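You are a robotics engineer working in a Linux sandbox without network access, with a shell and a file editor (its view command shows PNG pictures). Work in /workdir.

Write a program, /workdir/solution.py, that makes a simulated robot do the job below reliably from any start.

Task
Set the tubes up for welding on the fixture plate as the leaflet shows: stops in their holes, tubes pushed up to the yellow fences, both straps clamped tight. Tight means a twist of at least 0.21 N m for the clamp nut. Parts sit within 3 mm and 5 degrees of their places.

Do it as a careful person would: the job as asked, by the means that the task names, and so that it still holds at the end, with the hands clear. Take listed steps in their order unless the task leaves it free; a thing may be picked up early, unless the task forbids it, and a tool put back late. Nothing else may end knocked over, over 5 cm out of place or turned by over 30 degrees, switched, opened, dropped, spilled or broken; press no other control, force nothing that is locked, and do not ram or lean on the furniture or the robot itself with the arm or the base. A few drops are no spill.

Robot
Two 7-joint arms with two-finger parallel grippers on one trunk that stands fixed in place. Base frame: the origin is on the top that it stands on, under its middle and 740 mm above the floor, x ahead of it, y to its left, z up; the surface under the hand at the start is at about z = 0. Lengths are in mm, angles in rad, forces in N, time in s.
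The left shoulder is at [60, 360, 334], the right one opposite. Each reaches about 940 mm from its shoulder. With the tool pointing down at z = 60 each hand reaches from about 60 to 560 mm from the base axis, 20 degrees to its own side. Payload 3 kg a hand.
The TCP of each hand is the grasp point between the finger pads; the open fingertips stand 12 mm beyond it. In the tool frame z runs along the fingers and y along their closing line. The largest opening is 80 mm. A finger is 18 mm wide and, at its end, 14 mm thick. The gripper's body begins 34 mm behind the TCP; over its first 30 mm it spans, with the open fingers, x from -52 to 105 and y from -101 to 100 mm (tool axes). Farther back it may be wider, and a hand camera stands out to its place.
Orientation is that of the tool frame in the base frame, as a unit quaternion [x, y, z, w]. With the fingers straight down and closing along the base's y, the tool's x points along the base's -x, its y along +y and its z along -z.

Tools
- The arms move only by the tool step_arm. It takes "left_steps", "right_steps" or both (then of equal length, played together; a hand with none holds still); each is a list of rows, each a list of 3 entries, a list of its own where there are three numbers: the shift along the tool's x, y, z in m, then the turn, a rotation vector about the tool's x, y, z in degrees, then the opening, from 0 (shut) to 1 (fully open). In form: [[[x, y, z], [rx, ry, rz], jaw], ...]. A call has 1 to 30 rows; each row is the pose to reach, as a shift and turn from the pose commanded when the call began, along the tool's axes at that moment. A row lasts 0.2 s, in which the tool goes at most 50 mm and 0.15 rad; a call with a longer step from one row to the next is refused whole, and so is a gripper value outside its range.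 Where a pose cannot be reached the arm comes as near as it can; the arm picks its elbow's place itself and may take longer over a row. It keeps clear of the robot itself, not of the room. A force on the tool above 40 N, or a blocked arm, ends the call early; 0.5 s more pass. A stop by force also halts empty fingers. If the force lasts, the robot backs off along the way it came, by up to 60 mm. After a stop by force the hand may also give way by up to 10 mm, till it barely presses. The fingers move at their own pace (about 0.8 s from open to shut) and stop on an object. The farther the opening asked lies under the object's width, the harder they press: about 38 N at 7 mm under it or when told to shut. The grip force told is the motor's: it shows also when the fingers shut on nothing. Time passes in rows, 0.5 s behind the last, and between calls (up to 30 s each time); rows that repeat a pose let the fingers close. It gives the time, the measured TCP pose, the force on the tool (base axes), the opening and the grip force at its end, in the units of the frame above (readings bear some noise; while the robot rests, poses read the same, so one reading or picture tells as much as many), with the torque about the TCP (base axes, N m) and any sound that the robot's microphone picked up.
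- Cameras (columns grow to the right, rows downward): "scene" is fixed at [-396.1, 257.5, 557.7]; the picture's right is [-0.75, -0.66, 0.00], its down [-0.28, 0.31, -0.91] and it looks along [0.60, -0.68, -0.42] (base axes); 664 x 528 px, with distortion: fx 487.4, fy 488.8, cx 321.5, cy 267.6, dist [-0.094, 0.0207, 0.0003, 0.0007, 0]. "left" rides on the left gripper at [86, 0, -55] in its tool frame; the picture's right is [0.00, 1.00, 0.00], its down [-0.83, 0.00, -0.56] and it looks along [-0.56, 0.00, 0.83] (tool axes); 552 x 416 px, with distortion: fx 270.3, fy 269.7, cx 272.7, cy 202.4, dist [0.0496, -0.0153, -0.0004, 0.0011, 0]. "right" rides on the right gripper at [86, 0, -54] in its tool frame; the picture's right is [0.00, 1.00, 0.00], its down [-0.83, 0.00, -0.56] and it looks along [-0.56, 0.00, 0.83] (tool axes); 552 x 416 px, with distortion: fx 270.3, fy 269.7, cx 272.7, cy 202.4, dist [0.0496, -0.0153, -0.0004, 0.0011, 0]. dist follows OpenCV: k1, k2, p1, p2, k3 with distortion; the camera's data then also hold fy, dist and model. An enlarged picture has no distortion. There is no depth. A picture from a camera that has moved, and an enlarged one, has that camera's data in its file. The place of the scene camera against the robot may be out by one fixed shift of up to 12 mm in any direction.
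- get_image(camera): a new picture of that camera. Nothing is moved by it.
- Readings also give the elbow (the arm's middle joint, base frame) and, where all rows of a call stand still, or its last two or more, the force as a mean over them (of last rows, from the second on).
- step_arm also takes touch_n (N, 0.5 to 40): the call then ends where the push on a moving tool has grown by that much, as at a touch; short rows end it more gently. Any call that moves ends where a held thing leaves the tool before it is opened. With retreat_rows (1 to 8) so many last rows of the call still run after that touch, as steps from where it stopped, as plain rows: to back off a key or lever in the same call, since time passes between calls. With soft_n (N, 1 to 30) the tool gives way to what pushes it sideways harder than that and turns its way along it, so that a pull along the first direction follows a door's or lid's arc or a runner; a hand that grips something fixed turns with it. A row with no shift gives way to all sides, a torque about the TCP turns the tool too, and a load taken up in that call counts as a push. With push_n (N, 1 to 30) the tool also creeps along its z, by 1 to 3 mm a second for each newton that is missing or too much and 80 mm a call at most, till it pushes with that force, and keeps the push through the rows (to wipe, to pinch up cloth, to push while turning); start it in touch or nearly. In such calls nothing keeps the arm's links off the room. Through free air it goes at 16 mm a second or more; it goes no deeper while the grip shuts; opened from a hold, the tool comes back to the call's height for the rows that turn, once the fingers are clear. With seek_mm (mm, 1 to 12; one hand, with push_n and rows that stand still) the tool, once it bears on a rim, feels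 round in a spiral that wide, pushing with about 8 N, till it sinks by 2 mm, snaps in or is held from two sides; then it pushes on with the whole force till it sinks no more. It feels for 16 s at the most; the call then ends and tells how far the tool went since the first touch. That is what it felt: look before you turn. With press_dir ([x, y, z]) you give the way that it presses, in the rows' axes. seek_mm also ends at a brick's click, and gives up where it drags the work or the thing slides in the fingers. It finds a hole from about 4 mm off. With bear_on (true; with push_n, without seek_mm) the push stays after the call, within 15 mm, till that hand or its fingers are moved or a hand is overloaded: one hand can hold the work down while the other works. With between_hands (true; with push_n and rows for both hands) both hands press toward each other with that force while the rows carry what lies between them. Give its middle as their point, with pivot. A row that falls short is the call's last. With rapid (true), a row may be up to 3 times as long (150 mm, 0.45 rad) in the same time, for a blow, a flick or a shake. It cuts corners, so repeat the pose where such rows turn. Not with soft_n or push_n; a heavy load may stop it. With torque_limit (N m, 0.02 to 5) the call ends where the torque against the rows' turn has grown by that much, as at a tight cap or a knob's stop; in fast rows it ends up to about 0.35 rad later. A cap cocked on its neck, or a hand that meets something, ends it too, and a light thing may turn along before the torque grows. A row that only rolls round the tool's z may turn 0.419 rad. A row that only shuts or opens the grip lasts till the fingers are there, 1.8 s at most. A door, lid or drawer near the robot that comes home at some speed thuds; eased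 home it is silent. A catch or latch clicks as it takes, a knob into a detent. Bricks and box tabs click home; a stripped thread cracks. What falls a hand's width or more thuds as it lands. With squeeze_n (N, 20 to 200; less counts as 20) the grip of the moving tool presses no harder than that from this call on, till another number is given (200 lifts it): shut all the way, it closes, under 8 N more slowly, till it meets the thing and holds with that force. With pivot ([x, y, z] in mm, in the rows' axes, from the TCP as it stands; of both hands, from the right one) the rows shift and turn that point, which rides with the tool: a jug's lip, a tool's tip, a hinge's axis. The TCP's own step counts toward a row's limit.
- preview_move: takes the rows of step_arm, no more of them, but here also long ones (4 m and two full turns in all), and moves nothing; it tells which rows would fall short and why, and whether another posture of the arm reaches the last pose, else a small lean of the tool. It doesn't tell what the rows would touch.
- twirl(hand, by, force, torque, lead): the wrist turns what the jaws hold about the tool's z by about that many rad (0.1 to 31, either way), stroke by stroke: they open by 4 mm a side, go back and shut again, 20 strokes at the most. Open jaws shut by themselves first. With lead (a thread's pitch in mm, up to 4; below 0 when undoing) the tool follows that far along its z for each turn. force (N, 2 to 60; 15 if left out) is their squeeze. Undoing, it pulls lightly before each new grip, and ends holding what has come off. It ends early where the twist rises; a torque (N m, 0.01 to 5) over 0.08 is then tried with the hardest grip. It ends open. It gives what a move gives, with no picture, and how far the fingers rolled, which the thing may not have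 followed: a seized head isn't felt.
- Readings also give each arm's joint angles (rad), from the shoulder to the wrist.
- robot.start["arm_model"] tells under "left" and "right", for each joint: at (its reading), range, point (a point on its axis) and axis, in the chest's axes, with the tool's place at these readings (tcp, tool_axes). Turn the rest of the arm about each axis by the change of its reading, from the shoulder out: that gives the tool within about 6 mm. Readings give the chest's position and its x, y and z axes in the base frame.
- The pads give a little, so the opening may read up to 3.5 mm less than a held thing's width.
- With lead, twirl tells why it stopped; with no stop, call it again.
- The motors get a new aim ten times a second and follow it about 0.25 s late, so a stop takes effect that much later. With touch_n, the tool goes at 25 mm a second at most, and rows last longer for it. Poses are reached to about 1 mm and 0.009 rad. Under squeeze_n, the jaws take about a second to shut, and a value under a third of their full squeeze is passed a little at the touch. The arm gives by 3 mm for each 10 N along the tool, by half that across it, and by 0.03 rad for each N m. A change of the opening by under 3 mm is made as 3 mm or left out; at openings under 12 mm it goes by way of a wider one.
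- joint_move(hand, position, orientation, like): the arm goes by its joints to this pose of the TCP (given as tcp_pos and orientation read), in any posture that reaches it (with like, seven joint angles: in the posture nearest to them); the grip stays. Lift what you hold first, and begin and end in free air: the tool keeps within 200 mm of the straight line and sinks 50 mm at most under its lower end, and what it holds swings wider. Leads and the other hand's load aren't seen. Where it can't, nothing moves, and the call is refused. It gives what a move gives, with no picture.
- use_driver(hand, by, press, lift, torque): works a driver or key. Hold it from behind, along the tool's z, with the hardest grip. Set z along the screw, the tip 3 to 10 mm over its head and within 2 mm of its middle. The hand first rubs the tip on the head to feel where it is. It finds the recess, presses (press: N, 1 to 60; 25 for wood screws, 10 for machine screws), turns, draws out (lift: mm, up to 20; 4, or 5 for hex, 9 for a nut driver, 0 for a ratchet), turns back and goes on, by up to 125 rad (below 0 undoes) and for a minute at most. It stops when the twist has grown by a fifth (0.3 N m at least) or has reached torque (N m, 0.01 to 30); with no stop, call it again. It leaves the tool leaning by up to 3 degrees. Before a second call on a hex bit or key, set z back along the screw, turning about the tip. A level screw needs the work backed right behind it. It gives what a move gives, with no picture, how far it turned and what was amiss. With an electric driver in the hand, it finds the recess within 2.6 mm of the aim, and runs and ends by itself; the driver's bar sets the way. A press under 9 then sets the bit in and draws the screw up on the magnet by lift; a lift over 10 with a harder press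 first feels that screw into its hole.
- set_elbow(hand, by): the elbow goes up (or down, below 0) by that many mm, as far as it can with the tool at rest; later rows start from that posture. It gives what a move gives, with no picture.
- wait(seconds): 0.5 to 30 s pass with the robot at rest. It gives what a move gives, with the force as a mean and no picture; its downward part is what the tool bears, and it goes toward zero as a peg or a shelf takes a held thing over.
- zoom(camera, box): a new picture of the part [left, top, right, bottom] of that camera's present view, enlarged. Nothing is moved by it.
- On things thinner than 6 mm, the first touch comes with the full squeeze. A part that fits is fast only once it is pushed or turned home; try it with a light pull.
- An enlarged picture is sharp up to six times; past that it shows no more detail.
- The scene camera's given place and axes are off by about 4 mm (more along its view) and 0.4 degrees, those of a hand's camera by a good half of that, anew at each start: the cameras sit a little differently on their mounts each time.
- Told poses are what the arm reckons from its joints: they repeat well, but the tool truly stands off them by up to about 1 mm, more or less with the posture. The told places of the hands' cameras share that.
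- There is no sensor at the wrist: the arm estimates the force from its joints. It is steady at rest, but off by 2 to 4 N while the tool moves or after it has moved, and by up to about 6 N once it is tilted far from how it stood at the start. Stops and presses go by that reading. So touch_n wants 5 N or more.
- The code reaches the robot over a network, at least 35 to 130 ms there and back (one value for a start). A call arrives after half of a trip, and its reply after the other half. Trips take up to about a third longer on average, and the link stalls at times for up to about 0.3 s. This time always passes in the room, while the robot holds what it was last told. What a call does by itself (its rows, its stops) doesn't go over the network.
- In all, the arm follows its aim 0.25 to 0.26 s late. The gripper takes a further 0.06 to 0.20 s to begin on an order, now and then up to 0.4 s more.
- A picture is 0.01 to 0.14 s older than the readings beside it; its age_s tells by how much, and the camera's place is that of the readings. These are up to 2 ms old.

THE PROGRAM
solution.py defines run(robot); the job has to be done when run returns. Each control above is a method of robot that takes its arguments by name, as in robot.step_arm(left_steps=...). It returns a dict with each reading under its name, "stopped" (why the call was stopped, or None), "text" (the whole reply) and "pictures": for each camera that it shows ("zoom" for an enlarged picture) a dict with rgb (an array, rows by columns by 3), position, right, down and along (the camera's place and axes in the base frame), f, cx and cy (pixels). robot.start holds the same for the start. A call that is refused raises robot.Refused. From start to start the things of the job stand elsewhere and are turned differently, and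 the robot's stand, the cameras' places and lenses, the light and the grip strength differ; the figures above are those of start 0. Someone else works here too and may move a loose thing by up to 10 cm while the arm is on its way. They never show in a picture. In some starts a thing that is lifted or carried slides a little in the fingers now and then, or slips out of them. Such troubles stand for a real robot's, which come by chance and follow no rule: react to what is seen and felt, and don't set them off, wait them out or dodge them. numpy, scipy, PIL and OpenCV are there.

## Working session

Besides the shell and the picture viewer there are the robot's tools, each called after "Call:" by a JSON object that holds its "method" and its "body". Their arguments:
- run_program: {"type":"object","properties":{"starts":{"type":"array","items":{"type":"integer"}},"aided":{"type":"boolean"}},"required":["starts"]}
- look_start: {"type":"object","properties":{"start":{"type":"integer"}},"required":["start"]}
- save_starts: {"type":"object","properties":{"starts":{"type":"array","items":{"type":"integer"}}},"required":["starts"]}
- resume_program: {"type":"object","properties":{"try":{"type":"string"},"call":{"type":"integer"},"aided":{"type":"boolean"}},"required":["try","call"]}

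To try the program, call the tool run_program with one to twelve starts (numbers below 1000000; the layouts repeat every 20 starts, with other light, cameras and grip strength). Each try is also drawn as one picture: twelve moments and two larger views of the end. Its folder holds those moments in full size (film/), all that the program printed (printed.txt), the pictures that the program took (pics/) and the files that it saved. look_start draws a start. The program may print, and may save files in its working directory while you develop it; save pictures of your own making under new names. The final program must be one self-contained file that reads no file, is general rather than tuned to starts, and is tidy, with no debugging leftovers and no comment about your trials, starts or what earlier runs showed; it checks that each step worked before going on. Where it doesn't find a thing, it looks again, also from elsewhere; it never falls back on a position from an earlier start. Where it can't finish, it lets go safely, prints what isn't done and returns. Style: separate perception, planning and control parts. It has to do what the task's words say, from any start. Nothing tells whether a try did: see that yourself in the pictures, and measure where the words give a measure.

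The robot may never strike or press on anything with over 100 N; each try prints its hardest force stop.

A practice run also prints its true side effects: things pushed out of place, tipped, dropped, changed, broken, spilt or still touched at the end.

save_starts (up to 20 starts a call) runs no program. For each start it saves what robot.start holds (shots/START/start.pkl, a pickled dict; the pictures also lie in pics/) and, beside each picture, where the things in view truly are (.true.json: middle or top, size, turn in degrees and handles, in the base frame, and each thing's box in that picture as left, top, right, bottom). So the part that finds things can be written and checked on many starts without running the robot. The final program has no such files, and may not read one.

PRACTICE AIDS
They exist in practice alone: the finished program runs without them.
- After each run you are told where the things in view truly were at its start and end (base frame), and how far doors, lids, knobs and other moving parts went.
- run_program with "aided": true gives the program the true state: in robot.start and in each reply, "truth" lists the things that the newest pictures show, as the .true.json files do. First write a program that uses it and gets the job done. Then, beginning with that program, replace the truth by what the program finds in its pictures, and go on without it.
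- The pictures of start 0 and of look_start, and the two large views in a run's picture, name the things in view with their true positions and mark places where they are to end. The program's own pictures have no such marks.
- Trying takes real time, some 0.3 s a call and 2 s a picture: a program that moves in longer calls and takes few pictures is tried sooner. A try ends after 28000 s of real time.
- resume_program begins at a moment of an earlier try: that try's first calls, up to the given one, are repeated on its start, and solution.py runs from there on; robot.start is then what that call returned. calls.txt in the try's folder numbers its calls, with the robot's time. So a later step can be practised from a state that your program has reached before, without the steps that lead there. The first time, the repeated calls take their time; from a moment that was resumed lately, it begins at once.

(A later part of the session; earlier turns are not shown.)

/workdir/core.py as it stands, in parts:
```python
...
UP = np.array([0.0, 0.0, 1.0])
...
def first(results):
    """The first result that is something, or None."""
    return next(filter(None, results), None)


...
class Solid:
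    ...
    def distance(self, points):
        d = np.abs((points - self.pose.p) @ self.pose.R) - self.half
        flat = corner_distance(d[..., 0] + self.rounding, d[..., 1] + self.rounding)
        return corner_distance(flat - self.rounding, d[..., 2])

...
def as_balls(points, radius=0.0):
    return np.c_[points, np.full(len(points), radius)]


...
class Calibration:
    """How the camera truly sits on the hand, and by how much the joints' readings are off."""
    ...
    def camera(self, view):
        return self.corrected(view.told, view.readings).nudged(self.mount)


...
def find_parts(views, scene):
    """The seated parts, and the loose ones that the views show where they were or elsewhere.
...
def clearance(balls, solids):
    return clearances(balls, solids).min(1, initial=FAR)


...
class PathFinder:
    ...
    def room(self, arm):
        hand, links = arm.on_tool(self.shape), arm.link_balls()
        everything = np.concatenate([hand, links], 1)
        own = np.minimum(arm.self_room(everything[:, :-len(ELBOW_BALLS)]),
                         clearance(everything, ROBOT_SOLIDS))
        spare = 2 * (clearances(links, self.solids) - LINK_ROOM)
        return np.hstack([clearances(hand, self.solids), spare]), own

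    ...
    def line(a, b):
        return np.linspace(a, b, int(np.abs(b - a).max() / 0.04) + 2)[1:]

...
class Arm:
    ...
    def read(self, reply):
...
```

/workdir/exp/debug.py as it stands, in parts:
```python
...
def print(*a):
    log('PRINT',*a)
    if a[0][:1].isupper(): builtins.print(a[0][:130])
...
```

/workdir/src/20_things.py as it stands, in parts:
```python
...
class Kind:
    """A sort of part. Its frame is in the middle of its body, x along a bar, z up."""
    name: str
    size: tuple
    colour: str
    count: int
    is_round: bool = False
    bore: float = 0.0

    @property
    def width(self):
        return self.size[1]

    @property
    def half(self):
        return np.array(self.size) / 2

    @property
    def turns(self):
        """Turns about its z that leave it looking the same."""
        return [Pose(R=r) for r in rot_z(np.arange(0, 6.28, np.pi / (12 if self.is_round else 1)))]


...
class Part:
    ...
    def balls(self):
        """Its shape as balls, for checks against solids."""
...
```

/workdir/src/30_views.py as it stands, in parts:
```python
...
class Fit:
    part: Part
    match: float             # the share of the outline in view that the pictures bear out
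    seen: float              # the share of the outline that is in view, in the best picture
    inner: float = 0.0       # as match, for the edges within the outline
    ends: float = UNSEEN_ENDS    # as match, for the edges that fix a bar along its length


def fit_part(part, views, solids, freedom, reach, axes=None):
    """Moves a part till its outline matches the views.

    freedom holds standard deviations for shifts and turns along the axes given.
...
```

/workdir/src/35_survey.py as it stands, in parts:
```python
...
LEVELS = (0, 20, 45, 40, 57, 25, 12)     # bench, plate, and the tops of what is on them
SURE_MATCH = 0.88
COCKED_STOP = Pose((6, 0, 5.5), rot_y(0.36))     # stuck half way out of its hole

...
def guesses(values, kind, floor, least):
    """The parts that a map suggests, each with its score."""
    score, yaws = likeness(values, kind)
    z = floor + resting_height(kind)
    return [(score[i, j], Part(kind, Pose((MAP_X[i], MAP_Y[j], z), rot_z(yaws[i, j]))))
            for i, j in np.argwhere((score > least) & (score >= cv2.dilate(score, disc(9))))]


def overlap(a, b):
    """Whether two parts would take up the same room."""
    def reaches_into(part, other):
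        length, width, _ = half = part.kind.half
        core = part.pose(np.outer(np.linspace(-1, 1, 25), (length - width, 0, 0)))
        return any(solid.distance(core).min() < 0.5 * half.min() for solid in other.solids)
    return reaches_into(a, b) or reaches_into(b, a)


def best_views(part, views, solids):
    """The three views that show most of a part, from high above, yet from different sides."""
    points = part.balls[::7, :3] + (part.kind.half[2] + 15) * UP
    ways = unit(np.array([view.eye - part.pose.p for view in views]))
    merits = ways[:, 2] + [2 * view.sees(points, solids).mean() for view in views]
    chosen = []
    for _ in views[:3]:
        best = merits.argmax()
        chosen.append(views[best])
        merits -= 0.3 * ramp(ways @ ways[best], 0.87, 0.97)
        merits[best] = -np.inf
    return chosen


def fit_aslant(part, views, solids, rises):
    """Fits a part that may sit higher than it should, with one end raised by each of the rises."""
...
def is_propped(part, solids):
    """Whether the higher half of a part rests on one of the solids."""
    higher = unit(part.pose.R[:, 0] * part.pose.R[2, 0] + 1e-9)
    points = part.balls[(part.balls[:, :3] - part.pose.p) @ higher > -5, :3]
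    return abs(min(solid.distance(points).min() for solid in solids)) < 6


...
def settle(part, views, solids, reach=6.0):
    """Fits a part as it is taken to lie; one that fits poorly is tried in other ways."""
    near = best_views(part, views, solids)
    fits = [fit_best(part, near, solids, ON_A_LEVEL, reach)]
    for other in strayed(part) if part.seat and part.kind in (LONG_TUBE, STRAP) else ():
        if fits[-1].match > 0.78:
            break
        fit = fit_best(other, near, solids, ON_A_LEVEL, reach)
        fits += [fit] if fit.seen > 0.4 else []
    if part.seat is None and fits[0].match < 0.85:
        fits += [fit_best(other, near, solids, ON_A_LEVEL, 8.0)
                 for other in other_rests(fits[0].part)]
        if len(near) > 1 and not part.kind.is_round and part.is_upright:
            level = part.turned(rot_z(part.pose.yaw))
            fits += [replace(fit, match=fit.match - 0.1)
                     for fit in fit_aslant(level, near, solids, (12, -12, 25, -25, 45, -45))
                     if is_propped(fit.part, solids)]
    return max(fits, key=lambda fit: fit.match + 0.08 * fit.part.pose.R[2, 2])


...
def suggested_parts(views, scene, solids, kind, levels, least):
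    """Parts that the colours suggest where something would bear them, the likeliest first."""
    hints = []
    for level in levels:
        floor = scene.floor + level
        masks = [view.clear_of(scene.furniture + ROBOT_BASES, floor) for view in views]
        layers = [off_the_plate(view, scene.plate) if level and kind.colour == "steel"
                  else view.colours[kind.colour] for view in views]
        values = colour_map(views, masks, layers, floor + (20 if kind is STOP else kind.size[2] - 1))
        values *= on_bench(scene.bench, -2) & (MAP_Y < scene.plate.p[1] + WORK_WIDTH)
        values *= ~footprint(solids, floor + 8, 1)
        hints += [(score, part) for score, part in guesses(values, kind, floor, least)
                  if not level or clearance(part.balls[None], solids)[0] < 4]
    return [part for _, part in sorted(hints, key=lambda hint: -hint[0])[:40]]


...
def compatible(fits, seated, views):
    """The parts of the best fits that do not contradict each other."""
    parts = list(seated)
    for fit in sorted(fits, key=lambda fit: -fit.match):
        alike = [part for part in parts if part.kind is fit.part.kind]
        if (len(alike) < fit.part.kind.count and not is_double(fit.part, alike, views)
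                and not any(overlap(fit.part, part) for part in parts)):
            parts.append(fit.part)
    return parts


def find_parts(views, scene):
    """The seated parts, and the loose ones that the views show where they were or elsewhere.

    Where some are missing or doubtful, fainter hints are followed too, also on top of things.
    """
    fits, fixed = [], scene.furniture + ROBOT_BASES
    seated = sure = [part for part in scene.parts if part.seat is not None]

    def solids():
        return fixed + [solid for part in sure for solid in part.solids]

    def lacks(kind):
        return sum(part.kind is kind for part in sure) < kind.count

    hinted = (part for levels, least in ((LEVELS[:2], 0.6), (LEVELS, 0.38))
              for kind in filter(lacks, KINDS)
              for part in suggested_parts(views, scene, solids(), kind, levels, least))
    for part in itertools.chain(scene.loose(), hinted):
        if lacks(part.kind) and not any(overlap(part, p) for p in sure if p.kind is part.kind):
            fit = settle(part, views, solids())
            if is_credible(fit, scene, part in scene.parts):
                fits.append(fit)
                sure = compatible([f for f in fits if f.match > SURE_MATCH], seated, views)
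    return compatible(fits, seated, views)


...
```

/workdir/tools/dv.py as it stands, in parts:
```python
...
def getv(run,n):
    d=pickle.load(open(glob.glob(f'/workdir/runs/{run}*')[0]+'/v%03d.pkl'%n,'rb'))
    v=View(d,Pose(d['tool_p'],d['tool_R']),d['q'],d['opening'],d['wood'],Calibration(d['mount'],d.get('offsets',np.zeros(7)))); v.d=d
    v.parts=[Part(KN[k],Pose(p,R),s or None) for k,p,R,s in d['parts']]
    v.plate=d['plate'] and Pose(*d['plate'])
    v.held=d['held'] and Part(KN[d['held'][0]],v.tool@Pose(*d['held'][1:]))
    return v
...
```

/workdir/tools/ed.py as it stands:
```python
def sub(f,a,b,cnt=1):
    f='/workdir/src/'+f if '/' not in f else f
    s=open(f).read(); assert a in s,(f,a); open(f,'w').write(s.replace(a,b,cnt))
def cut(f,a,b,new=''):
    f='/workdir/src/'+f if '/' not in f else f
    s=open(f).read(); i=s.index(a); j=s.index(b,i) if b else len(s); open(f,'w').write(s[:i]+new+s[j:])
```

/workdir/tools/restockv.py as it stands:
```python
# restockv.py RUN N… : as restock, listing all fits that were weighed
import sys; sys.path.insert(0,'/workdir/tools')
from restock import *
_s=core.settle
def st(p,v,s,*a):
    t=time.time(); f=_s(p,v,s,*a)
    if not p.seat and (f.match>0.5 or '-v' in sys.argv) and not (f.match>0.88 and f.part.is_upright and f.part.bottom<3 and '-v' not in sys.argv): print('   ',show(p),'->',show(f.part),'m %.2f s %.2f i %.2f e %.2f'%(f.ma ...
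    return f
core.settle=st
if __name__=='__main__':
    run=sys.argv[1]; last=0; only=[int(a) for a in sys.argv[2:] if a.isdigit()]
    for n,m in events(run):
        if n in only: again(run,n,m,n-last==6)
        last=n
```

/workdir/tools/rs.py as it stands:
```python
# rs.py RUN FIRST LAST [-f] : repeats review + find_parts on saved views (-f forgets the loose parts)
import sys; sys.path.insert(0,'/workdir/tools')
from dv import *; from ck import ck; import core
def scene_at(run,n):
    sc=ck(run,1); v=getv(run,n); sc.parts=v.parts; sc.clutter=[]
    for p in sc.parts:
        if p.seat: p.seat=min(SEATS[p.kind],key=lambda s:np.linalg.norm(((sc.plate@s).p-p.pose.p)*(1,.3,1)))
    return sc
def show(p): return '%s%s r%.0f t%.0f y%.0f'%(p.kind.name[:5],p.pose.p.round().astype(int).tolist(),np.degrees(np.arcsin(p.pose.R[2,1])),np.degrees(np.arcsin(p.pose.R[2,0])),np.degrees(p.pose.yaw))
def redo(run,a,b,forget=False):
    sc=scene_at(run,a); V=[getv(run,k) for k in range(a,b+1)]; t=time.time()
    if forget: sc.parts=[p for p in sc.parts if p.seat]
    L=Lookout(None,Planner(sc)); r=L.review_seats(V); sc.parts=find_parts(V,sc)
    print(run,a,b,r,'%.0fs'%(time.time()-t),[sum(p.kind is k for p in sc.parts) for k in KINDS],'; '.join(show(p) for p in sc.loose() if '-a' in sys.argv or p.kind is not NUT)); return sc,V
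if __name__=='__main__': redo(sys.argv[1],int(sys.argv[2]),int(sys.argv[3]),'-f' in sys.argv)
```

```bash
cd /workdir && cat > /tmp/e4.py <<'EOF'
exec(open('tools/ed.py').read())
f='src/35_survey.py'
cut(f,'def overlap(','def best_views(','''def overlap(a, b):
    """Whether two parts would take up the same room."""
    return any(solid.distance(part.core).min() < 0.5 * part.kind.half.min()
               for part, other in ((a, b), (b, a)) for solid in other.solids)


''')
sub('src/20_things.py','''    @property
    def bottom(self):''','''    @property
    def core(self):
        """Points along its middle line."""
        length, width, _ = self.kind.half
        return self.pose(np.outer(np.linspace(-1, 1, 25), (length - width, 0, 0)))

    @property
    def bottom(self):''')
sub(f,'''        hints += [(score, part) for score, part in guesses(values, kind, floor, least)
                  if not level or clearance(part.balls[None], solids)[0] < 4]
''','''        for score, part in guesses(values, kind, floor, least):
            below = part.core * (1, 1, 0) + (floor + 4) * UP
            if not level or clearance(as_balls(below)[None], solids)[0] < 8.5:
                hints.append((score, part))
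''')
sub(f,'''key=lambda fit: -fit.match):
        alike''','''key=lambda fit: fit.part.bottom / 250 - fit.match):
        alike''')
sub(f,'''"""The parts of the best fits that do not contradict each other."""''','''"""The parts of the best and lowest fits that do not contradict each other."""''')
sub(f,'''            fits += [replace(fit, match=fit.match - 0.1)
                     for fit in fit_aslant(level, near, solids, (12, -12, 25, -25, 45, -45))
                     if is_propped(fit.part, solids)]
''','''            fits += [replace(fit, match=fit.match - (0.1 if is_propped(fit.part, solids) else 0.25))
                     for fit in fit_aslant(level, near, solids, (12, -12, 25, -25, 45, -45))]
''')
sub('tools/rs.py',"np.arcsin(p.pose.R[2,0])","np.arcsin(p.pose.R[2,0].clip(-1,1))")
EOF
python3 /tmp/e4.py && ./build.sh exp/debug.py; export OMP_NUM_THREADS=1; (timeout 280 python3 tools/restockv.py 055_start8 60 85 ;  timeout 280 python3 tools/restockv.py 055_start10 57 144 150 ; timeout 200 python3 tools/restockv.py 055_start18 40 46;  timeout 200 python3 tools/restockv.py 055_start7 32; timeout 200 python3 tools/restockv.py 053_start279 110 ) 2>&1 | grep -v -i warn| cut -c1-200
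```

```text
    stop[108, -838, 12] r0 t-90 y83 -> stop[108, -839, 12] r0 t-90 y85 m 1.00 s 1.00 i 0.00 e 0.60 0.0s
    stop[397, -882, 12] r0 t-90 y-0 -> stop[397, -881, 12] r0 t-90 y-1 m 0.92 s 0.98 i 0.00 e 0.60 0.0s
    nut[450, -563, 6] r0 t0 y0 -> nut[450, -563, 6] r0 t0 y0 m 0.86 s 1.00 i 0.86 e 0.60 0.1s
    stop[120, -820, 43] r0 t0 y0 -> stop[118, -829, 32] r0 t-90 y86 m 0.91 s 1.00 i 0.00 e 0.60 0.3s
    stop[386, -864, 43] r0 t0 y0 -> stop[394, -869, 32] r-0 t-90 y-6 m 0.96 s 0.96 i 0.00 e 0.60 0.3s
    nut[454, -566, 6] r0 t0 y0 -> nut[450, -563, 6] r-0 t0 y0 m 0.84 s 1.00 i 0.86 e 0.60 0.7s
    stop[120, -820, 43] r0 t0 y0 -> stop[118, -829, 32] r0 t-90 y86 m 0.91 s 1.00 i 0.00 e 0.60 0.3s
    stop[422, -560, 63] r0 t0 y0 -> stop[422, -559, 52] r-0 t-90 y-24 m 0.90 s 1.00 i 0.62 e 0.60 0.5s
055_start8 60 6 21s  stop [416, -557, 52] t91: OK; +stop[422, -559, 52] r-0 t-90 y-24; -stop[394, -869, 32] r-0 t-90 y-6
    stop[397, -881, 12] r0 t-90 y52 -> stop[386, -885, 12] r0 t-90 y13 m 0.86 s 0.54 i 0.00 e 0.60 0.3s
    stop[395, -877, 43] r-0 t0 y0 -> stop[388, -871, 32] r0 t-90 y139 m 0.83 s 0.22 i 0.29 e 0.60 0.3s
    nut[450, -563, 6] r0 t0 y0 -> nut[450, -563, 6] r0 t0 y0 m 0.82 s 1.00 i 0.88 e 0.60 0.8s
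    stop[398, -868, 23] r0 t0 y0 -> stop[386, -885, 12] r0 t-90 y19 m 0.83 s 0.54 i 0.00 e 0.60 0.3s
    stop[432, -560, 43] r0 t0 y0 -> stop[419, -554, 32] r0 t-90 y-99 m 0.53 s 0.57 i 0.00 e 0.60 0.5s
    nut[454, -564, 6] r0 t0 y0 -> nut[450, -563, 6] r0 t0 y-0 m 0.82 s 1.00 i 0.88 e 0.60 0.7s
    stop[422, -560, 63] r0 t0 y0 -> stop[422, -560, 52] r-0 t-90 y-32 m 0.90 s 1.00 i 0.32 e 0.60 0.5s
    stop[398, -868, 23] r0 t0 y0 -> stop[386, -885, 12] r0 t-90 y19 m 0.83 s 0.54 i 0.00 e 0.60 0.3s
    stop[370, -886, 23] r0 t0 y0 -> stop[380, -891, 12] r-0 t-90 y126 m 1.00 s 0.22 i 0.29 e 0.60 0.3s
    nut[308, -262, 18] r0 t0 y0 -> nut[308, -259, 18] r0 t0 y-0 m 0.91 s 1.00 i 0.69 e 0.60 0.1s
    nut[340, -322, 46] r0 t0 y0 -> nut[344, -321, 55] r-0 t-90 y-42 m 0.52 s 1.00 i 0.16 e 0.60 0.8s
055_start8 85 6 36s  stop [391, -881, 12] t90: OK; stop [416, -557, 52] t91: OK; +stop[386, -885, 12] r0 t-90 y13; +stop[422, -560, 52] r-0 t-90 y-32; -stop[421, -560, 57] r0 t-90 y70
    long [426, 6, 33] r0 t0 y173 -> long [425, 7, 33] r-0 t-0 y173 m 0.66 s 1.00 i 0.50 e 0.45 0.2s
    long [426, 6, 33] r0 t0 y173 -> long [425, 7, 33] r-0 t-0 y173 m 0.66 s 1.00 i 0.50 e 0.45 0.2s
    long [424, 8, 38] r0 t0 y173 -> long [424, 8, 38] r-0 t-0 y173 m 0.61 s 1.00 i 0.50 e 0.47 0.2s
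    long [-58, 138, 70] r0 t0 y90 -> long [-55, 138, 70] r0 t0 y90 m 0.56 s 0.63 i 0.00 e 0.60 0.1s
055_start10 57 6 22s  long tube [351, -188, 48] t15: OK; +long [351, -188, 49] r-1 t-14 y102; -long [425, 7, 33] r-0 t-0 y173
    nut[484, -446, 18] r0 t0 y0 -> nut[487, -444, 18] r-0 t0 y0 m 0.73 s 1.00 i 0.67 e 0.60 0.8s
    nut[274, -222, 51] r0 t0 y0 -> nut[270, -222, 60] r0 t-90 y114 m 0.53 s 0.86 i 0.43 e 0.60 0.7s
    nut[342, -220, 46] r0 t0 y0 -> nut[337, -217, 55] r-0 t-90 y-64 m 0.68 s 0.51 i 0.60 e 0.60 0.6s
    nut[342, -222, 51] r0 t0 y0 -> nut[340, -218, 60] r-0 t-90 y-142 m 0.75 s 0.55 i 0.60 e 0.60 0.6s
    nut[312, -290, 26] r0 t0 y0 -> nut[311, -288, 35] r0 t-90 y-119 m 0.81 s 1.00 i 0.78 e 0.60 0.8s
    nut[308, -192, 6] r0 t0 y0 -> nut[304, -185, 15] r0 t-90 y-150 m 0.75 s 0.09 i 1.00 e 0.60 0.4s
    nut[318, -192, 6] r0 t0 y0 -> nut[325, -190, 15] r-0 t-90 y28 m 0.67 s 0.07 i 0.00 e 0.60 0.5s
055_start10 144 6 30s  nut [313, -292, 35] t90: OK; +nut[311, -288, 35] r0 t-90 y-119
    nut[484, -446, 18] r0 t0 y0 -> nut[487, -445, 18] r-0 t-0 y0 m 0.79 s 1.00 i 0.62 e 0.60 0.8s
    nut[340, -222, 51] r0 t0 y0 -> nut[346, -223, 60] r0 t-90 y90 m 0.51 s 1.00 i 0.34 e 0.60 0.8s
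    nut[312, -288, 26] r0 t0 y0 -> nut[312, -288, 35] r0 t-90 y121 m 0.81 s 1.00 i 0.72 e 0.60 0.8s
055_start10 150 12 35s  nut [313, -292, 35] t90: OK; +nut[312, -288, 35] r0 t-90 y121; -nut[488, -443, 26] r0 t0 y-0
    short[423, -328, 13] r-0 t-0 y71 -> short[434, -327, 13] r-0 t0 y75 m 0.74 s 1.00 i 1.00 e 1.00 0.2s
    long [428, -212, 13] r0 t0 y75 -> long [429, -212, 23] r-0 t4 y75 m 0.75 s 1.00 i 1.00 e 1.00 0.6s
    long [428, -212, 13] r0 t0 y75 -> long [429, -212, 23] r-0 t4 y75 m 0.75 s 1.00 i 1.00 e 1.00 0.6s
    nut[438, -438, 18] r0 t0 y0 -> nut[441, -440, 18] r0 t-0 y-0 m 0.67 s 1.00 i 0.54 e 0.60 0.8s
055_start18 40 6 59s [6, 2, 3, 2, 1] long tube [429, -212, 23] t90: OK; nut [434, -173, 7] t4: MISS 266; +long [429, -212, 23] r-0 t4 y75
    long [428, -212, 13] r0 t0 y75 -> long [429, -211, 23] r0 t4 y75 m 0.75 s 1.00 i 1.00 e 1.00 0.6s
    long [428, -212, 13] r0 t0 y75 -> long [429, -211, 23] r0 t4 y75 m 0.75 s 1.00 i 1.00 e 1.00 0.6s
    long [506, -286, 58] r0 t0 y85 -> long [507, -290, 58] r0 t0 y85 m 0.54 s 1.00 i 0.00 e 0.29 1.2s
    long [504, -290, 53] r0 t0 y88 -> long [507, -290, 53] r-0 t0 y85 m 0.59 s 1.00 i 0.00 e 0.37 0.6s
    nut[436, -440, 18] r0 t0 y0 -> nut[440, -438, 18] r-0 t-0 y-0 m 0.72 s 1.00 i 0.75 e 0.60 0.8s
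055_start18 46 12 67s [6, 2, 3, 2, 1] long tube [429, -212, 23] t90: OK; nut [434, -173, 7] t4: MISS 266; +long [429, -211, 23] r0 t4 y75; -long [430, -213, 33] r-0 t-0 y76; -nut[441, -435, 26] r-0 t0
    stop[358, -793, 12] r0 t-90 y100 -> stop[358, -793, 12] r0 t-90 y101 m 1.00 s 1.00 i 0.00 e 0.60 0.0s
    stop[312, -630, 43] r0 t0 y0 -> stop[312, -629, 43] r-0 t0 y0 m 0.75 s 1.00 i 0.82 e 0.60 0.6s
    stop[392, -852, 43] r0 t0 y0 -> stop[393, -855, 43] r-0 t0 y0 m 0.79 s 0.79 i 0.95 e 0.60 0.3s
    stop[312, -630, 43] r0 t0 y0 -> stop[312, -629, 43] r-0 t0 y0 m 0.75 s 1.00 i 0.82 e 0.60 0.5s
    stop[390, -850, 48] r0 t0 y0 -> stop[396, -859, 37] r-0 t-0 y-180 m 0.82 s 0.80 i 0.00 e 0.60 0.3s
    stop[220, -566, 63] r0 t0 y0 -> stop[220, -569, 63] r0 t-0 y0 m 0.53 s 1.00 i 0.39 e 0.60 0.5s
    stop[220, -368, 63] r0 t0 y0 -> stop[221, -368, 63] r-0 t-0 y0 m 0.66 s 1.00 i 0.56 e 0.60 0.4s
    stop[222, -370, 68] r0 t0 y0 -> stop[222, -368, 68] r0 t-0 y0 m 0.56 s 1.00 i 0.46 e 0.60 0.5s
    stop[316, -416, 63] r0 t0 y0 -> stop[315, -414, 63] r-0 t-0 y-0 m 0.56 s 1.00 i 0.45 e 0.60 0.5s
    stop[392, -852, 43] r0 t0 y0 -> stop[393, -855, 43] r-0 t0 y0 m 0.79 s 0.79 i 0.95 e 0.60 0.3s
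    stop[402, -886, 23] r0 t0 y0 -> stop[402, -871, 12] r-0 t-90 y109 m 0.95 s 0.41 i 0.33 e 0.60 0.3s
    stop[362, -768, 35] r0 t0 y0 -> stop[362, -779, 24] r0 t-90 y100 m 0.60 s 1.00 i 0.50 e 0.60 0.5s
055_start7 32 6 25s  stop [312, -632, 37] t180: MISS 118
    strap[292, -714, 26] r0 t0 y81 -> strap[292, -713, 31] r90 t0 y82 m 0.96 s 1.00 i 0.00 e 0.93 0.4s
053_start279 110 6 5s  +strap[292, -713, 31] r90 t0 y82
```

```bash
cd /workdir && cat > /tmp/e5.py <<'EOF'
exec(open('tools/ed.py').read())
f='src/35_survey.py'
sub(f,'''fit.match + 0.08 * fit.part.pose.R[2, 2])''','''fit.match + 0.08 * fit.part.is_upright)''')
sub(f,'''fit.part.bottom / 250 - fit.match):''','''fit.part.bottom / 250 - fit.match - fit.seen / 4):''')
sub(f,'''compatible([f for f in fits if f.match > SURE_MATCH], seated, views)''','''compatible([fit for fit in fits if fit.is_sure], seated, views)''')
sub(f,'''SURE_MATCH = 0.88
''','')
sub('src/30_views.py','''edges that fix a bar along its length
''','''edges that fix a bar along its length

    @property
    def is_sure(self):
        return self.match > 0.88 and self.seen > 0.55
''')
EOF
python3 /tmp/e5.py && ./build.sh exp/debug.py; export OMP_NUM_THREADS=1; timeout 200 python3 tools/restockv.py 055_start7 32 2>&1 | cut -c1-200; cat tools/tp.py
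```

```text
    stop[358, -793, 12] r0 t-90 y100 -> stop[358, -793, 12] r0 t-90 y101 m 1.00 s 1.00 i 0.00 e 0.60 0.0s
    stop[312, -630, 43] r0 t0 y0 -> stop[312, -631, 32] r-0 t0 y-180 m 0.90 s 1.00 i 0.00 e 0.60 0.5s
    short[430, -188, 33] r0 t0 y0 -> short[433, -188, 33] r-0 t-0 y-1 m 0.66 s 0.30 i 0.43 e 0.36 1.4s
    short[428, -190, 38] r0 t0 y0 -> short[432, -190, 38] r-0 t-0 y-1 m 0.60 s 0.30 i 0.38 e 0.30 1.1s
    short[542, -390, 53] r0 t0 y89 -> short[543, -387, 53] r-0 t0 y93 m 0.60 s 1.00 i 0.57 e 0.35 0.9s
    short[542, -402, 53] r0 t0 y100 -> short[543, -400, 53] r-0 t0 y94 m 0.66 s 1.00 i 0.43 e 0.46 0.2s
    short[542, -378, 58] r0 t0 y100 -> short[542, -378, 58] r-0 t-0 y96 m 0.57 s 1.00 i 0.43 e 0.30 0.2s
055_start7 32 6 28s  stop [312, -632, 37] t180: OK; +stop[312, -631, 32] r-0 t0 y-180; -stop[393, -855, 43] r-0 t0 y0
import re,sys,pickle,time,glob; sys.path.insert(0,'/workdir')
from core import *
exec(open('/workdir/exp/truth.py').read())
np.set_printoptions(precision=1,suppress=True,linewidth=170)
def load_views(fs,mount=np.zeros(6),w=None):
    ps=[pickle.load(open(f,'rb')) for f in fs]; w=wood_chroma(ps[0]) if w is None else w
    return [View(p,Pose(p['tool_p'],p['tool_R']),np.array(p['q']),p['opening'],w,Calibration()) for p in ps]
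def draw(v,parts=(),solids=(),k=2):
    im=cv2.resize(v.rgb[:,:,::-1].clip(0,255).astype(np.uint8),None,fx=k,fy=k,interpolation=cv2.INTER_CUBIC)
    m=cv2.resize(v.open,None,fx=k,fy=k); im[(m>0.2)&(m<0.8)]=(255,0,255)
    def dots(P,c):
        for u in (v.project(P)+0.5)*k-0.5:
            if 0<=u[0]<im.shape[1]-1 and 0<=u[1]<im.shape[0]-1: im[int(u[1]+.5),int(u[0]+.5)]=c
    for p in parts: dots(part_edges(p,v.eye).points,(0,255,0))
    for s in solids:
        h=np.minimum(s.half,2000)
        for kx in range(3):
            for a,b in itertools.product((1,-1),(1,-1)):
                P=np.zeros((200,3)); P[:,kx]=np.linspace(-1,1,200); P[:,(kx+1)%3]=a; P[:,(kx+2)%3]=b; dots(s.pose(P*h),(0,255,255))
    return im
def survey(s):
    d=sorted(glob.glob(f'/workdir/data2/{s}'))[-1]; num=lambda f:int(re.findall(r'\d+',f)[-1])
    t0=time.time(); A=load_views(sorted(glob.glob(d+'/[sc]*.pkl'),key=num)); V=A[:6]; th=pickle.load(open(f'/workdir/data/{int(s)%20}/things.pkl','rb')); T=true_scene(th)
    plate=find_plate(V); mount,plate=calibrate(A,plate); ms=[measure_holes(v,plate,fixture_solids(plate),2) for v in A[6:]]; n='%.2f'%max(np.abs((m-plate(k)).mean(0)).max() if len(k) else 9 for k,m in ms)
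    sc=Scene(plate); sc.bench=find_bench(V); blk=find_block(V,plate)
    sc.furniture=fixture_solids(plate)+wall_solids(sc.bench)+[blk]
    lf=find_leaflets(V,sc.bench,sc.furniture+ROBOT_BASES); sc.furniture+=lf; t1=time.time()
    sc.parts=find_parts(V,sc); t2=time.time()
    sc.clutter=find_clutter(V,sc.bench,sc.solids()[1:]+ROBOT_BASES)
    tl=[x for x in T.furniture if abs(x.half[2]-153)<1]
    print(s,'t %.0f %.0f %.0f'%(t1-t0,t2-t1,time.time()-t2),'n',n,'plate',plate.p-T.plate.p,'wall %.1f back %.0f'%(sc.bench[1][0]-T.bench[1][0],sc.bench[0][1]-T.bench[0][1]),'blk',(blk.pose.p-T.furniture[10].pose.p)[:2],
      'leaf',[((x.pose.p-min(tl,key=lambda y:np.linalg.norm(y.pose.p-x.pose.p)).pose.p)[:2].round().astype(int).tolist(),int(x.half[1]*2)) for x in lf[::2]],end=' ')
    errs=[]; used=set()
    for t in T.parts:
        c=[p for p in sc.parts if p.kind is t.kind and np.linalg.norm(p.pose.p-t.pose.p)<9]
        if not c: print('\n   MISSING',t,end=''); continue
        used.add(c[0]); errs.append(np.linalg.norm(c[0].pose.p-t.pose.p))
        if t.kind is STOP and c[0].pose.R[:,2]@t.pose.R[:,2]<0.97: print('\n   AXIS',t,c[0].pose.R[:,2],end='')
    for p in sc.parts:
        if p not in used: print('\n   EXTRA',p,p.pose.p[2].round(),end='')
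    print(' err %.1f'%max(errs),'clutter',[(*c.pose.p[:2].round().astype(int).tolist(),*(np.array(c.half)*2).astype(int).tolist()) for c in sc.clutter if c.pose.p[1]<plate.p[1]+330],flush=True)
    return A,sc
if __name__=='__main__':
    for s in sys.argv[1:]:
        V,sc=survey(s)
    cv2.imwrite('/workdir/v/t.png',cv2.resize(np.vstack([np.hstack([draw(V[i],sc.parts,sc.furniture+sc.clutter+ROBOT_BASES) for i in r]) for r in ((0,1),(2,3),(4,5))]),None,fx=0.7,fy=0.7,interpolation=cv2.INTER_AREA))
```

```bash
cd /workdir && cat > tools/first.py <<'EOF'
# first.py RUN… : repeats find_parts on the first survey, and compares with the earlier result
import sys; sys.path.insert(0,'/workdir/tools')
from restock import *
for run in sys.argv[1:]:
    sc=ck(run,1); old=sc.parts; sc.parts=[]; sc.clutter=[]; V=[getv(run,k) for k in range(1,7)]; d=getv(run,20).d; c=Calibration(d['mount'],d['offsets'])
    for v in V: v.camera=c.camera(v)
    t=time.time(); sc.parts=find_parts(V,sc); out=[]; same=lambda o,p:o.kind is p.kind and np.linalg.norm(o.pose.p-p.pose.p)<4 and o.pose.R[:,2]@p.pose.R[:,2]>0.95
    out+=['+'+show(p) for p in sc.parts if not any(same(o,p) for o in old)]+['-'+show(o) for o in old if not any(same(o,p) for p in sc.parts)]
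    print(run,'%.0fs'%(time.time()-t),sc.is_complete,'; '.join(out),flush=True)
EOF
export OMP_NUM_THREADS=1; cp core.py /tmp/core_a.py; (python3 tools/first.py $(ls runs | grep -E "^05[01]_") > /tmp/first.txt 2>&1 &) ; sleep 5; cat src/45_paths.py | sed -n 1,110p
```

```text
# ======================================================================================
# Planning: clearances, postures and paths
# ======================================================================================

FAR = 80.0               # clearances beyond this do not matter
JOINT_WEIGHT = np.array([1.0, 1.0, 0.8, 1.0, 0.6, 0.6, 0.4])
SMOOTH_STEP = 0.6        # that a joint may turn between two poses of a way
NO_LOAD = np.zeros((0, 4))
TRAVEL_ROOM = 28.0
LINK_ROOM = 14.0         # that the arm's links always keep
EXPLORATIONS = 1200
SWAY = np.radians(1.8)   # of a load on one leg, beyond which joint_move leaves the direct way
UNFOLDED = np.array([1.9, 1.3])      # angles of the elbow and of the wrist
ANY_LOOSE_PART = block((-2000, 2000), (-2000, 2000), (-100, 25))


def clearances(balls, solids):
    """For each stack of balls, its least distance to each of the solids."""
    points, radius = balls[..., :3], balls[..., 3]
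    columns, reach = np.ascontiguousarray(points.transpose(0, 2, 1)), radius.max(initial=0) + FAR
    low, high = columns.min(2) - reach, columns.max(2) + reach
    room = np.full((len(balls), len(solids)), FAR)
    for k, solid in enumerate(solids):
        lower, upper = solid.bounds()
        near = ((high > lower) & (low < upper)).all(1)
        if near.any():
            room[near, k] = (solid.distance(points[near]) - radius[near]).min(1)
    return room


def clearance(balls, solids):
    return clearances(balls, solids).min(1, initial=FAR)


def hand_clearance(tools, opening, solids):
    """Least distance of the hand from the solids, at each tool pose."""
    balls = carried(hand_balls(opening, True), np.array([t.p for t in tools]),
                    np.array([t.R for t in tools]))
    return clearance(balls, solids)


def posture_room(joints, solids):
    """A measure in mm of how freely the arm stands: joint limits, itself and the room."""
    arm = Postures(joints)
    links = arm.link_balls()
    moving = np.concatenate([links[:, :-len(ELBOW_BALLS)], arm.on_tool(COARSE_HAND_BALLS)], 1)
    return np.minimum.reduce([250 * (arm.joint_room() - JOINT_MARGIN), arm.self_room(moving),
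                              clearance(links, solids) - LINK_ROOM])


def joint_distance(a, b):
    return np.linalg.norm((a - b) * JOINT_WEIGHT, axis=-1)


def awkwardness(joints):
    """Grows as the elbow leaves its place above the shoulder and as the base turns back."""
    elbow = Postures(joints).elbow - SHOULDER
    return 0.01 * (327 - elbow[:, 2]) + np.maximum(np.abs(joints[:, [0, 2]]) - 1.5, 0).sum(1)


def follow(joints, last, tool):
    """The postures that come of the given ones as the tool goes straight from pose to pose."""
    arm = Postures(joints)
    for share in (1 / 3, 2 / 3, 1, 1):
        arm = arm.toward(last.nudged(share * last.twist_to(tool)))
    return arm.q


def postures_along(tools, solids):
    """Postures at the first pose from which the arm passes freely through the rest.

    Returns them with the least room that is left on the way.
    """
    starts = joints = inverse_kinematics(tools[0])
    room = np.full(len(starts), FAR)
    for last, tool in zip([None] + tools, tools):
        if not len(starts):
            break
        reached = follow(joints, last, tool) if last else joints
        calm = 70 * (SMOOTH_STEP - np.abs(reached - joints).max(1))
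        room = np.minimum.reduce([room, calm, posture_room(reached, solids)])
        follows = (room > 0) & (np.linalg.norm(Postures(reached).p - tool.p, axis=1) < 2)
        starts, joints, room = starts[follows], reached[follows], room[follows]
    return starts, room


def roll_range(joints, opening, solids):
    """By how much the hand is free to roll back and on about its own axis."""
    start, ends = Postures(joints), []
    for pace in (-0.1, 0.1):
        steps = [start]
        for roll in pace * np.arange(1, 36):
            steps.append(steps[-1].toward(start.tool() @ Pose(R=rot_z(roll))))
        arm = Postures(np.vstack([step.q for step in steps]))
        links, hand = arm.link_balls(), arm.on_tool(hand_balls(opening, True))
        room = np.array([clearance(hand, solids + ROBOT_SOLIDS), arm.self_room(hand),
                         clearance(links, solids + ROBOT_SOLIDS) - LINK_ROOM,
                         arm.self_room(links[:, :-len(ELBOW_BALLS)]), 25 * arm.joint_room()])
        free = (room >= np.minimum(2.0, room[:, :1] - 0.3)).all(0)
        ends.append(pace * np.cumprod(free[1:]).sum())
    return np.array(ends)


class PathFinder:
    """Finds a joint-space path through free air for the arm and what it holds."""

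    def __init__(self, solids, opening, load, start, goal):
        self.solids = [s for s in solids if s not in ROBOT_SOLIDS] + [ANY_LOOSE_PART]
```

```bash
cd /workdir && cat tools/dropped.py; cat tools/mock.py; sed -n 1,60p src/25_arm_model.py | grep -n -E "FINGER|PALM|def hand_balls|def finger_points" 
```

```text
# how often a part dropped on the plate can be got at: dropped.py RUN ck kind n seed
import sys,time; sys.path.insert(0,'/workdir/tools'); sys.path.insert(0,'/workdir')
from ck import *
np.set_printoptions(precision=0,suppress=True)
run,n,kind,N,seed=sys.argv[1],int(sys.argv[2]),KINDS[int(sys.argv[3])],int(sys.argv[4]),int(sys.argv[5])
rng=np.random.default_rng(seed); out=[]
for i in range(N):
    sc=ck(run,n); p=sc.loose(kind)[0]; S=sc.solids(p)[2:]
    while 1:
        c=sc.plate((rng.uniform(-165,38),rng.uniform(-265,38),12 if kind is STOP else 6)); a=rng.uniform(0,7)
        p.pose=Pose(c,lying_axes(a) if kind is STOP else rot_z(a))
        ring=np.vstack([circle(16)*r+z*UP for r,z in ([(12,-11.5),(12,9),(7.7,-23)] if kind is STOP else [(15,0),(15,5),(5,0)])])
        free=lambda:clearance(as_balls(p.pose(ring))[None],S)[0]>0.3 and clearance(as_balls([p.pose.p])[None],S)[0]>10
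        if free(): break
    if i%2:   # it rolls or slides on till it meets something
        d=rot_z(a+np.pi/2)[:,0]; q=p.pose
        while free() and sc.is_on_plate(p): p.pose=p.pose.shifted(d)
        p.pose=p.pose.shifted(-d) if sc.is_on_plate(p) else q
    t=time.time(); e=Planner(sc).freeing(p)
    w='-' if e is None else ('T' if isinstance(e,Transfer) else 'R' if isinstance(e,Raking) else 'D')+('' if e.part is p else 'o')
    out.append(w if w=='T' else '%s%s/%d'%(w,sc.plate.inverse()(p.pose.p)[:2],np.degrees(a)))
print(run,n,kind.name,' '.join(out),flush=True)
# offline run of the job with perfect perception and ideal motion: mock.py [-v] [-m] layouts (layout:seed with -m moves parts at random)
import sys,pickle,time; sys.path.insert(0,'/workdir')
import core; from core import *
exec(open('/workdir/exp/truth.py').read())
np.set_printoptions(precision=1,suppress=True,linewidth=170)
V='-v' in sys.argv; PATHS='-p' in sys.argv
def _pitch(t): return round(float(np.degrees(np.arccos(-t.R[2,2].clip(-1,1))*np.sign(t.R[2,0]))))
def _tool(t): return '(%.0f,%.0f,%.0f y%d p%d)'%(*t.p,np.degrees(np.arctan2(-t.R[0,1],t.R[1,1])),_pitch(t))
class FakeHand(Hand):
    def __init__(s):
        s.joints=np.array([0,-0.3,0,2.2,0,1.2,0.]); s.pose=s.commanded=Postures(s.joints).tool(); s.opening=80.; s.held=None; s.way_out=[]; s.reply={'stopped':None}; s.left=0
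    def goto(s,p):
        q=inverse_kinematics(p); q=q[posture_room(q,[])>-30] if len(q) else q
        if len(q): s.joints=q[joint_distance(q,s.joints).argmin()]
        s.pose=s.commanded=p
    def play(s,poses,**o):
        s.reply={'stopped':None}
        if 'torque_limit' in o:
            s.left+=1
            if J.step[0]=='tighten' and s.pose.p[2]<74.7: s.reply={'stopped':'torque'}; return False
        for p in poses[::3]+poses[-1:]: s.goto(p)
        return True
    def reaches(s,*t): return True
    def look(s): return None
    def feel_nut(s,w):
        Hand.feel_nut(s,w); return J.scene.seated(J.step[2]).pose.p[2]-63
    def grasp(s,k,p):
        s.set_opening(k.width); s.held=Part(k,p); s.squeeze=21.
    def set_opening(s,o,**k): s.opening=max(o,30.) if o==0 and J.step[0]!='push_home' and J.step[0]!='push_back' else o
    def swing_to(s,q): s.joints=q; s.pose=s.commanded=Postures(q).tool(); return True
    def travel(s,st,solids):
        if PATHS: return Hand.travel(s,st,solids)
        s.withdraw(); s.opening=s.opening if s.held else st.opening; s.swing_to(st.postures[(st.costs+0.5*joint_distance(st.postures,s.joints)).argmin()])
    def look(s): return None
class FakeLookout(Lookout):
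    def first_survey(s): pass
    def survey(s,a=0): pass
    def remeasure(s,p): pass
    def measure_held(s,exactly): pass
    def check_fixture(s): pass
    def review_seats(s,v):
        if len(v)<3: J.notes.append('views%d'%len(v))
        return True
    def inspect(s,part):
        if not s.view(part.pose.p,130+part.kind.size[0]/2.5,np.degrees(part.pose.yaw)+np.array([90,-90,60,-60,120,-120,0,180]),(26,14,34),s.scene.solids()): raise Trouble('no view')
core.plate_shift=lambda *a:np.zeros(3); core.rest_left_arm=lambda r:None
core.print=lambda *a:(J.notes.append(a[0][:90]) if not a[0].startswith(('The tubes are','Not done')) else None, V and print(*a))
class Mock(Job):
    def __init__(s,sc):
        s.robot=None; s.hand=FakeHand(); s.scene=sc; s.planner=Planner(sc); s.lookout=FakeLookout(s.hand,s.planner); s.notes=[]
    def open_steps(s):
        o=Job.open_steps(s); s.step=o and o[0]; return o
    def pick(s,t):
        if V: print('pick',t.part,'cost %.1f %.1f %.1f'%(t.grip.cost,t.pick.cost,t.place.cost),_tool(t.pick.tool),'->',_tool(t.place.tool),t.pick.opening,t.place.opening,'%.0fs'%(time.time()-t0),flush=True)
        elif t.cost>9 or not t.part.is_upright: s.notes.append('%s%s p%d>p%d c%.0f'%(t.part.kind.name[:2],'' if t.part.is_upright else 'L',_pitch(t.pick.tool),_pitch(t.place.tool),t.cost))
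        Job.pick(s,t)
    def set_aside(s,st=None): s.notes.append('aside:'+s.hand.held.kind.name[:5]); Job.set_aside(s,st)
    def drag(s,k):
        s.notes.append('drag:%s %d'%(k.part.kind.name[:5],np.linalg.norm(k.target.p-k.part.pose.p))); Job.drag(s,k)
    def shove(s,k,**o):
        if V or o: s.notes.append('shove o%d %s c%.1f'%(k.station.opening,_tool(k.station.way[2]),k.cost))
        Job.shove(s,k,**o)
    def rake(s,r):
        k=r.stroke; s.notes.append('rake %s by %s %s c%.1f'%(k.part,k.target.p-k.part.pose.p,_tool(k.station.way[2]),k.cost)); Job.rake(s,r)
    def tighten(s,k,seat):
        s.hand.left=0; Job.tighten(s,k,seat)
        if s.hand.left>24: s.notes.append('strokes%d'%s.hand.left)
    def recover(s,a):
        if len(s.notes)>4 and s.notes[-1]==s.notes[-2]: raise Trouble('stuck')
        Job.recover(s,a)
def scene_for(a):
    sc=true_scene(pickle.load(open(f'/workdir/data/{a.split(":")[0]}/things.pkl','rb'))); (n,b),(r,l)=sc.bench
    sc.bench=np.array([(0.,b-4),(r+4,l)])
    P=map_points(0)[::12,::12].reshape(-1,3); sc.bare=P[(P[:,0]>30)&(P[:,0]<b-34)&(P[:,1]>r+34)&(P[:,1]<sc.plate.p[1]+320)]
    if ':' in a:
        rng=np.random.default_rng(int(a.split(':')[1])*100+int(a.split(':')[0]))
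        for p in [sc.loose(k)[rng.integers(k.count)] for k in (STOP,STOP,KINDS[rng.integers(1,5)],KINDS[rng.integers(1,5)])]:
            for _ in range(99):
                d=rot_z(rng.uniform(0,7))[:,0]*rng.uniform(30,100); q=Pose(p.pose.p+d,rot_z(rng.normal(0,.2))@p.pose.R)
                if p.kind is STOP and rng.random()<0.7: q=Pose((*q.p[:2],12),lying_axes(rng.uniform(0,7)))
                B=Part(p.kind,q).balls
                if clearance(B[None],sc.solids(p)[1:]+ROBOT_BASES)[0]>4 and B[:,0].min()>15: p.pose=q; break
    return sc
if __name__=='__main__':
  for a in [x for x in sys.argv[1:] if x[0]!='-']:
    t0=time.time(); J=Mock(scene_for(a)); J.run()
    print(a,'OK' if not J.open_steps() else 'FAIL','%.0fs'%(time.time()-t0),'; '.join(dict.fromkeys(J.notes)) if J.open_steps() else '; '.join(J.notes),flush=True)
16:FINGER_REACH = 12.0      # of the fingertips beyond the TCP
17:FINGER_THICKNESS = 14.0
24:PALM_POINTS = np.vstack([
50:def finger_points(opening):
54:        box_surface((-9, 9), (inner, inner + FINGER_THICKNESS), (-6, FINGER_REACH), 5),
```

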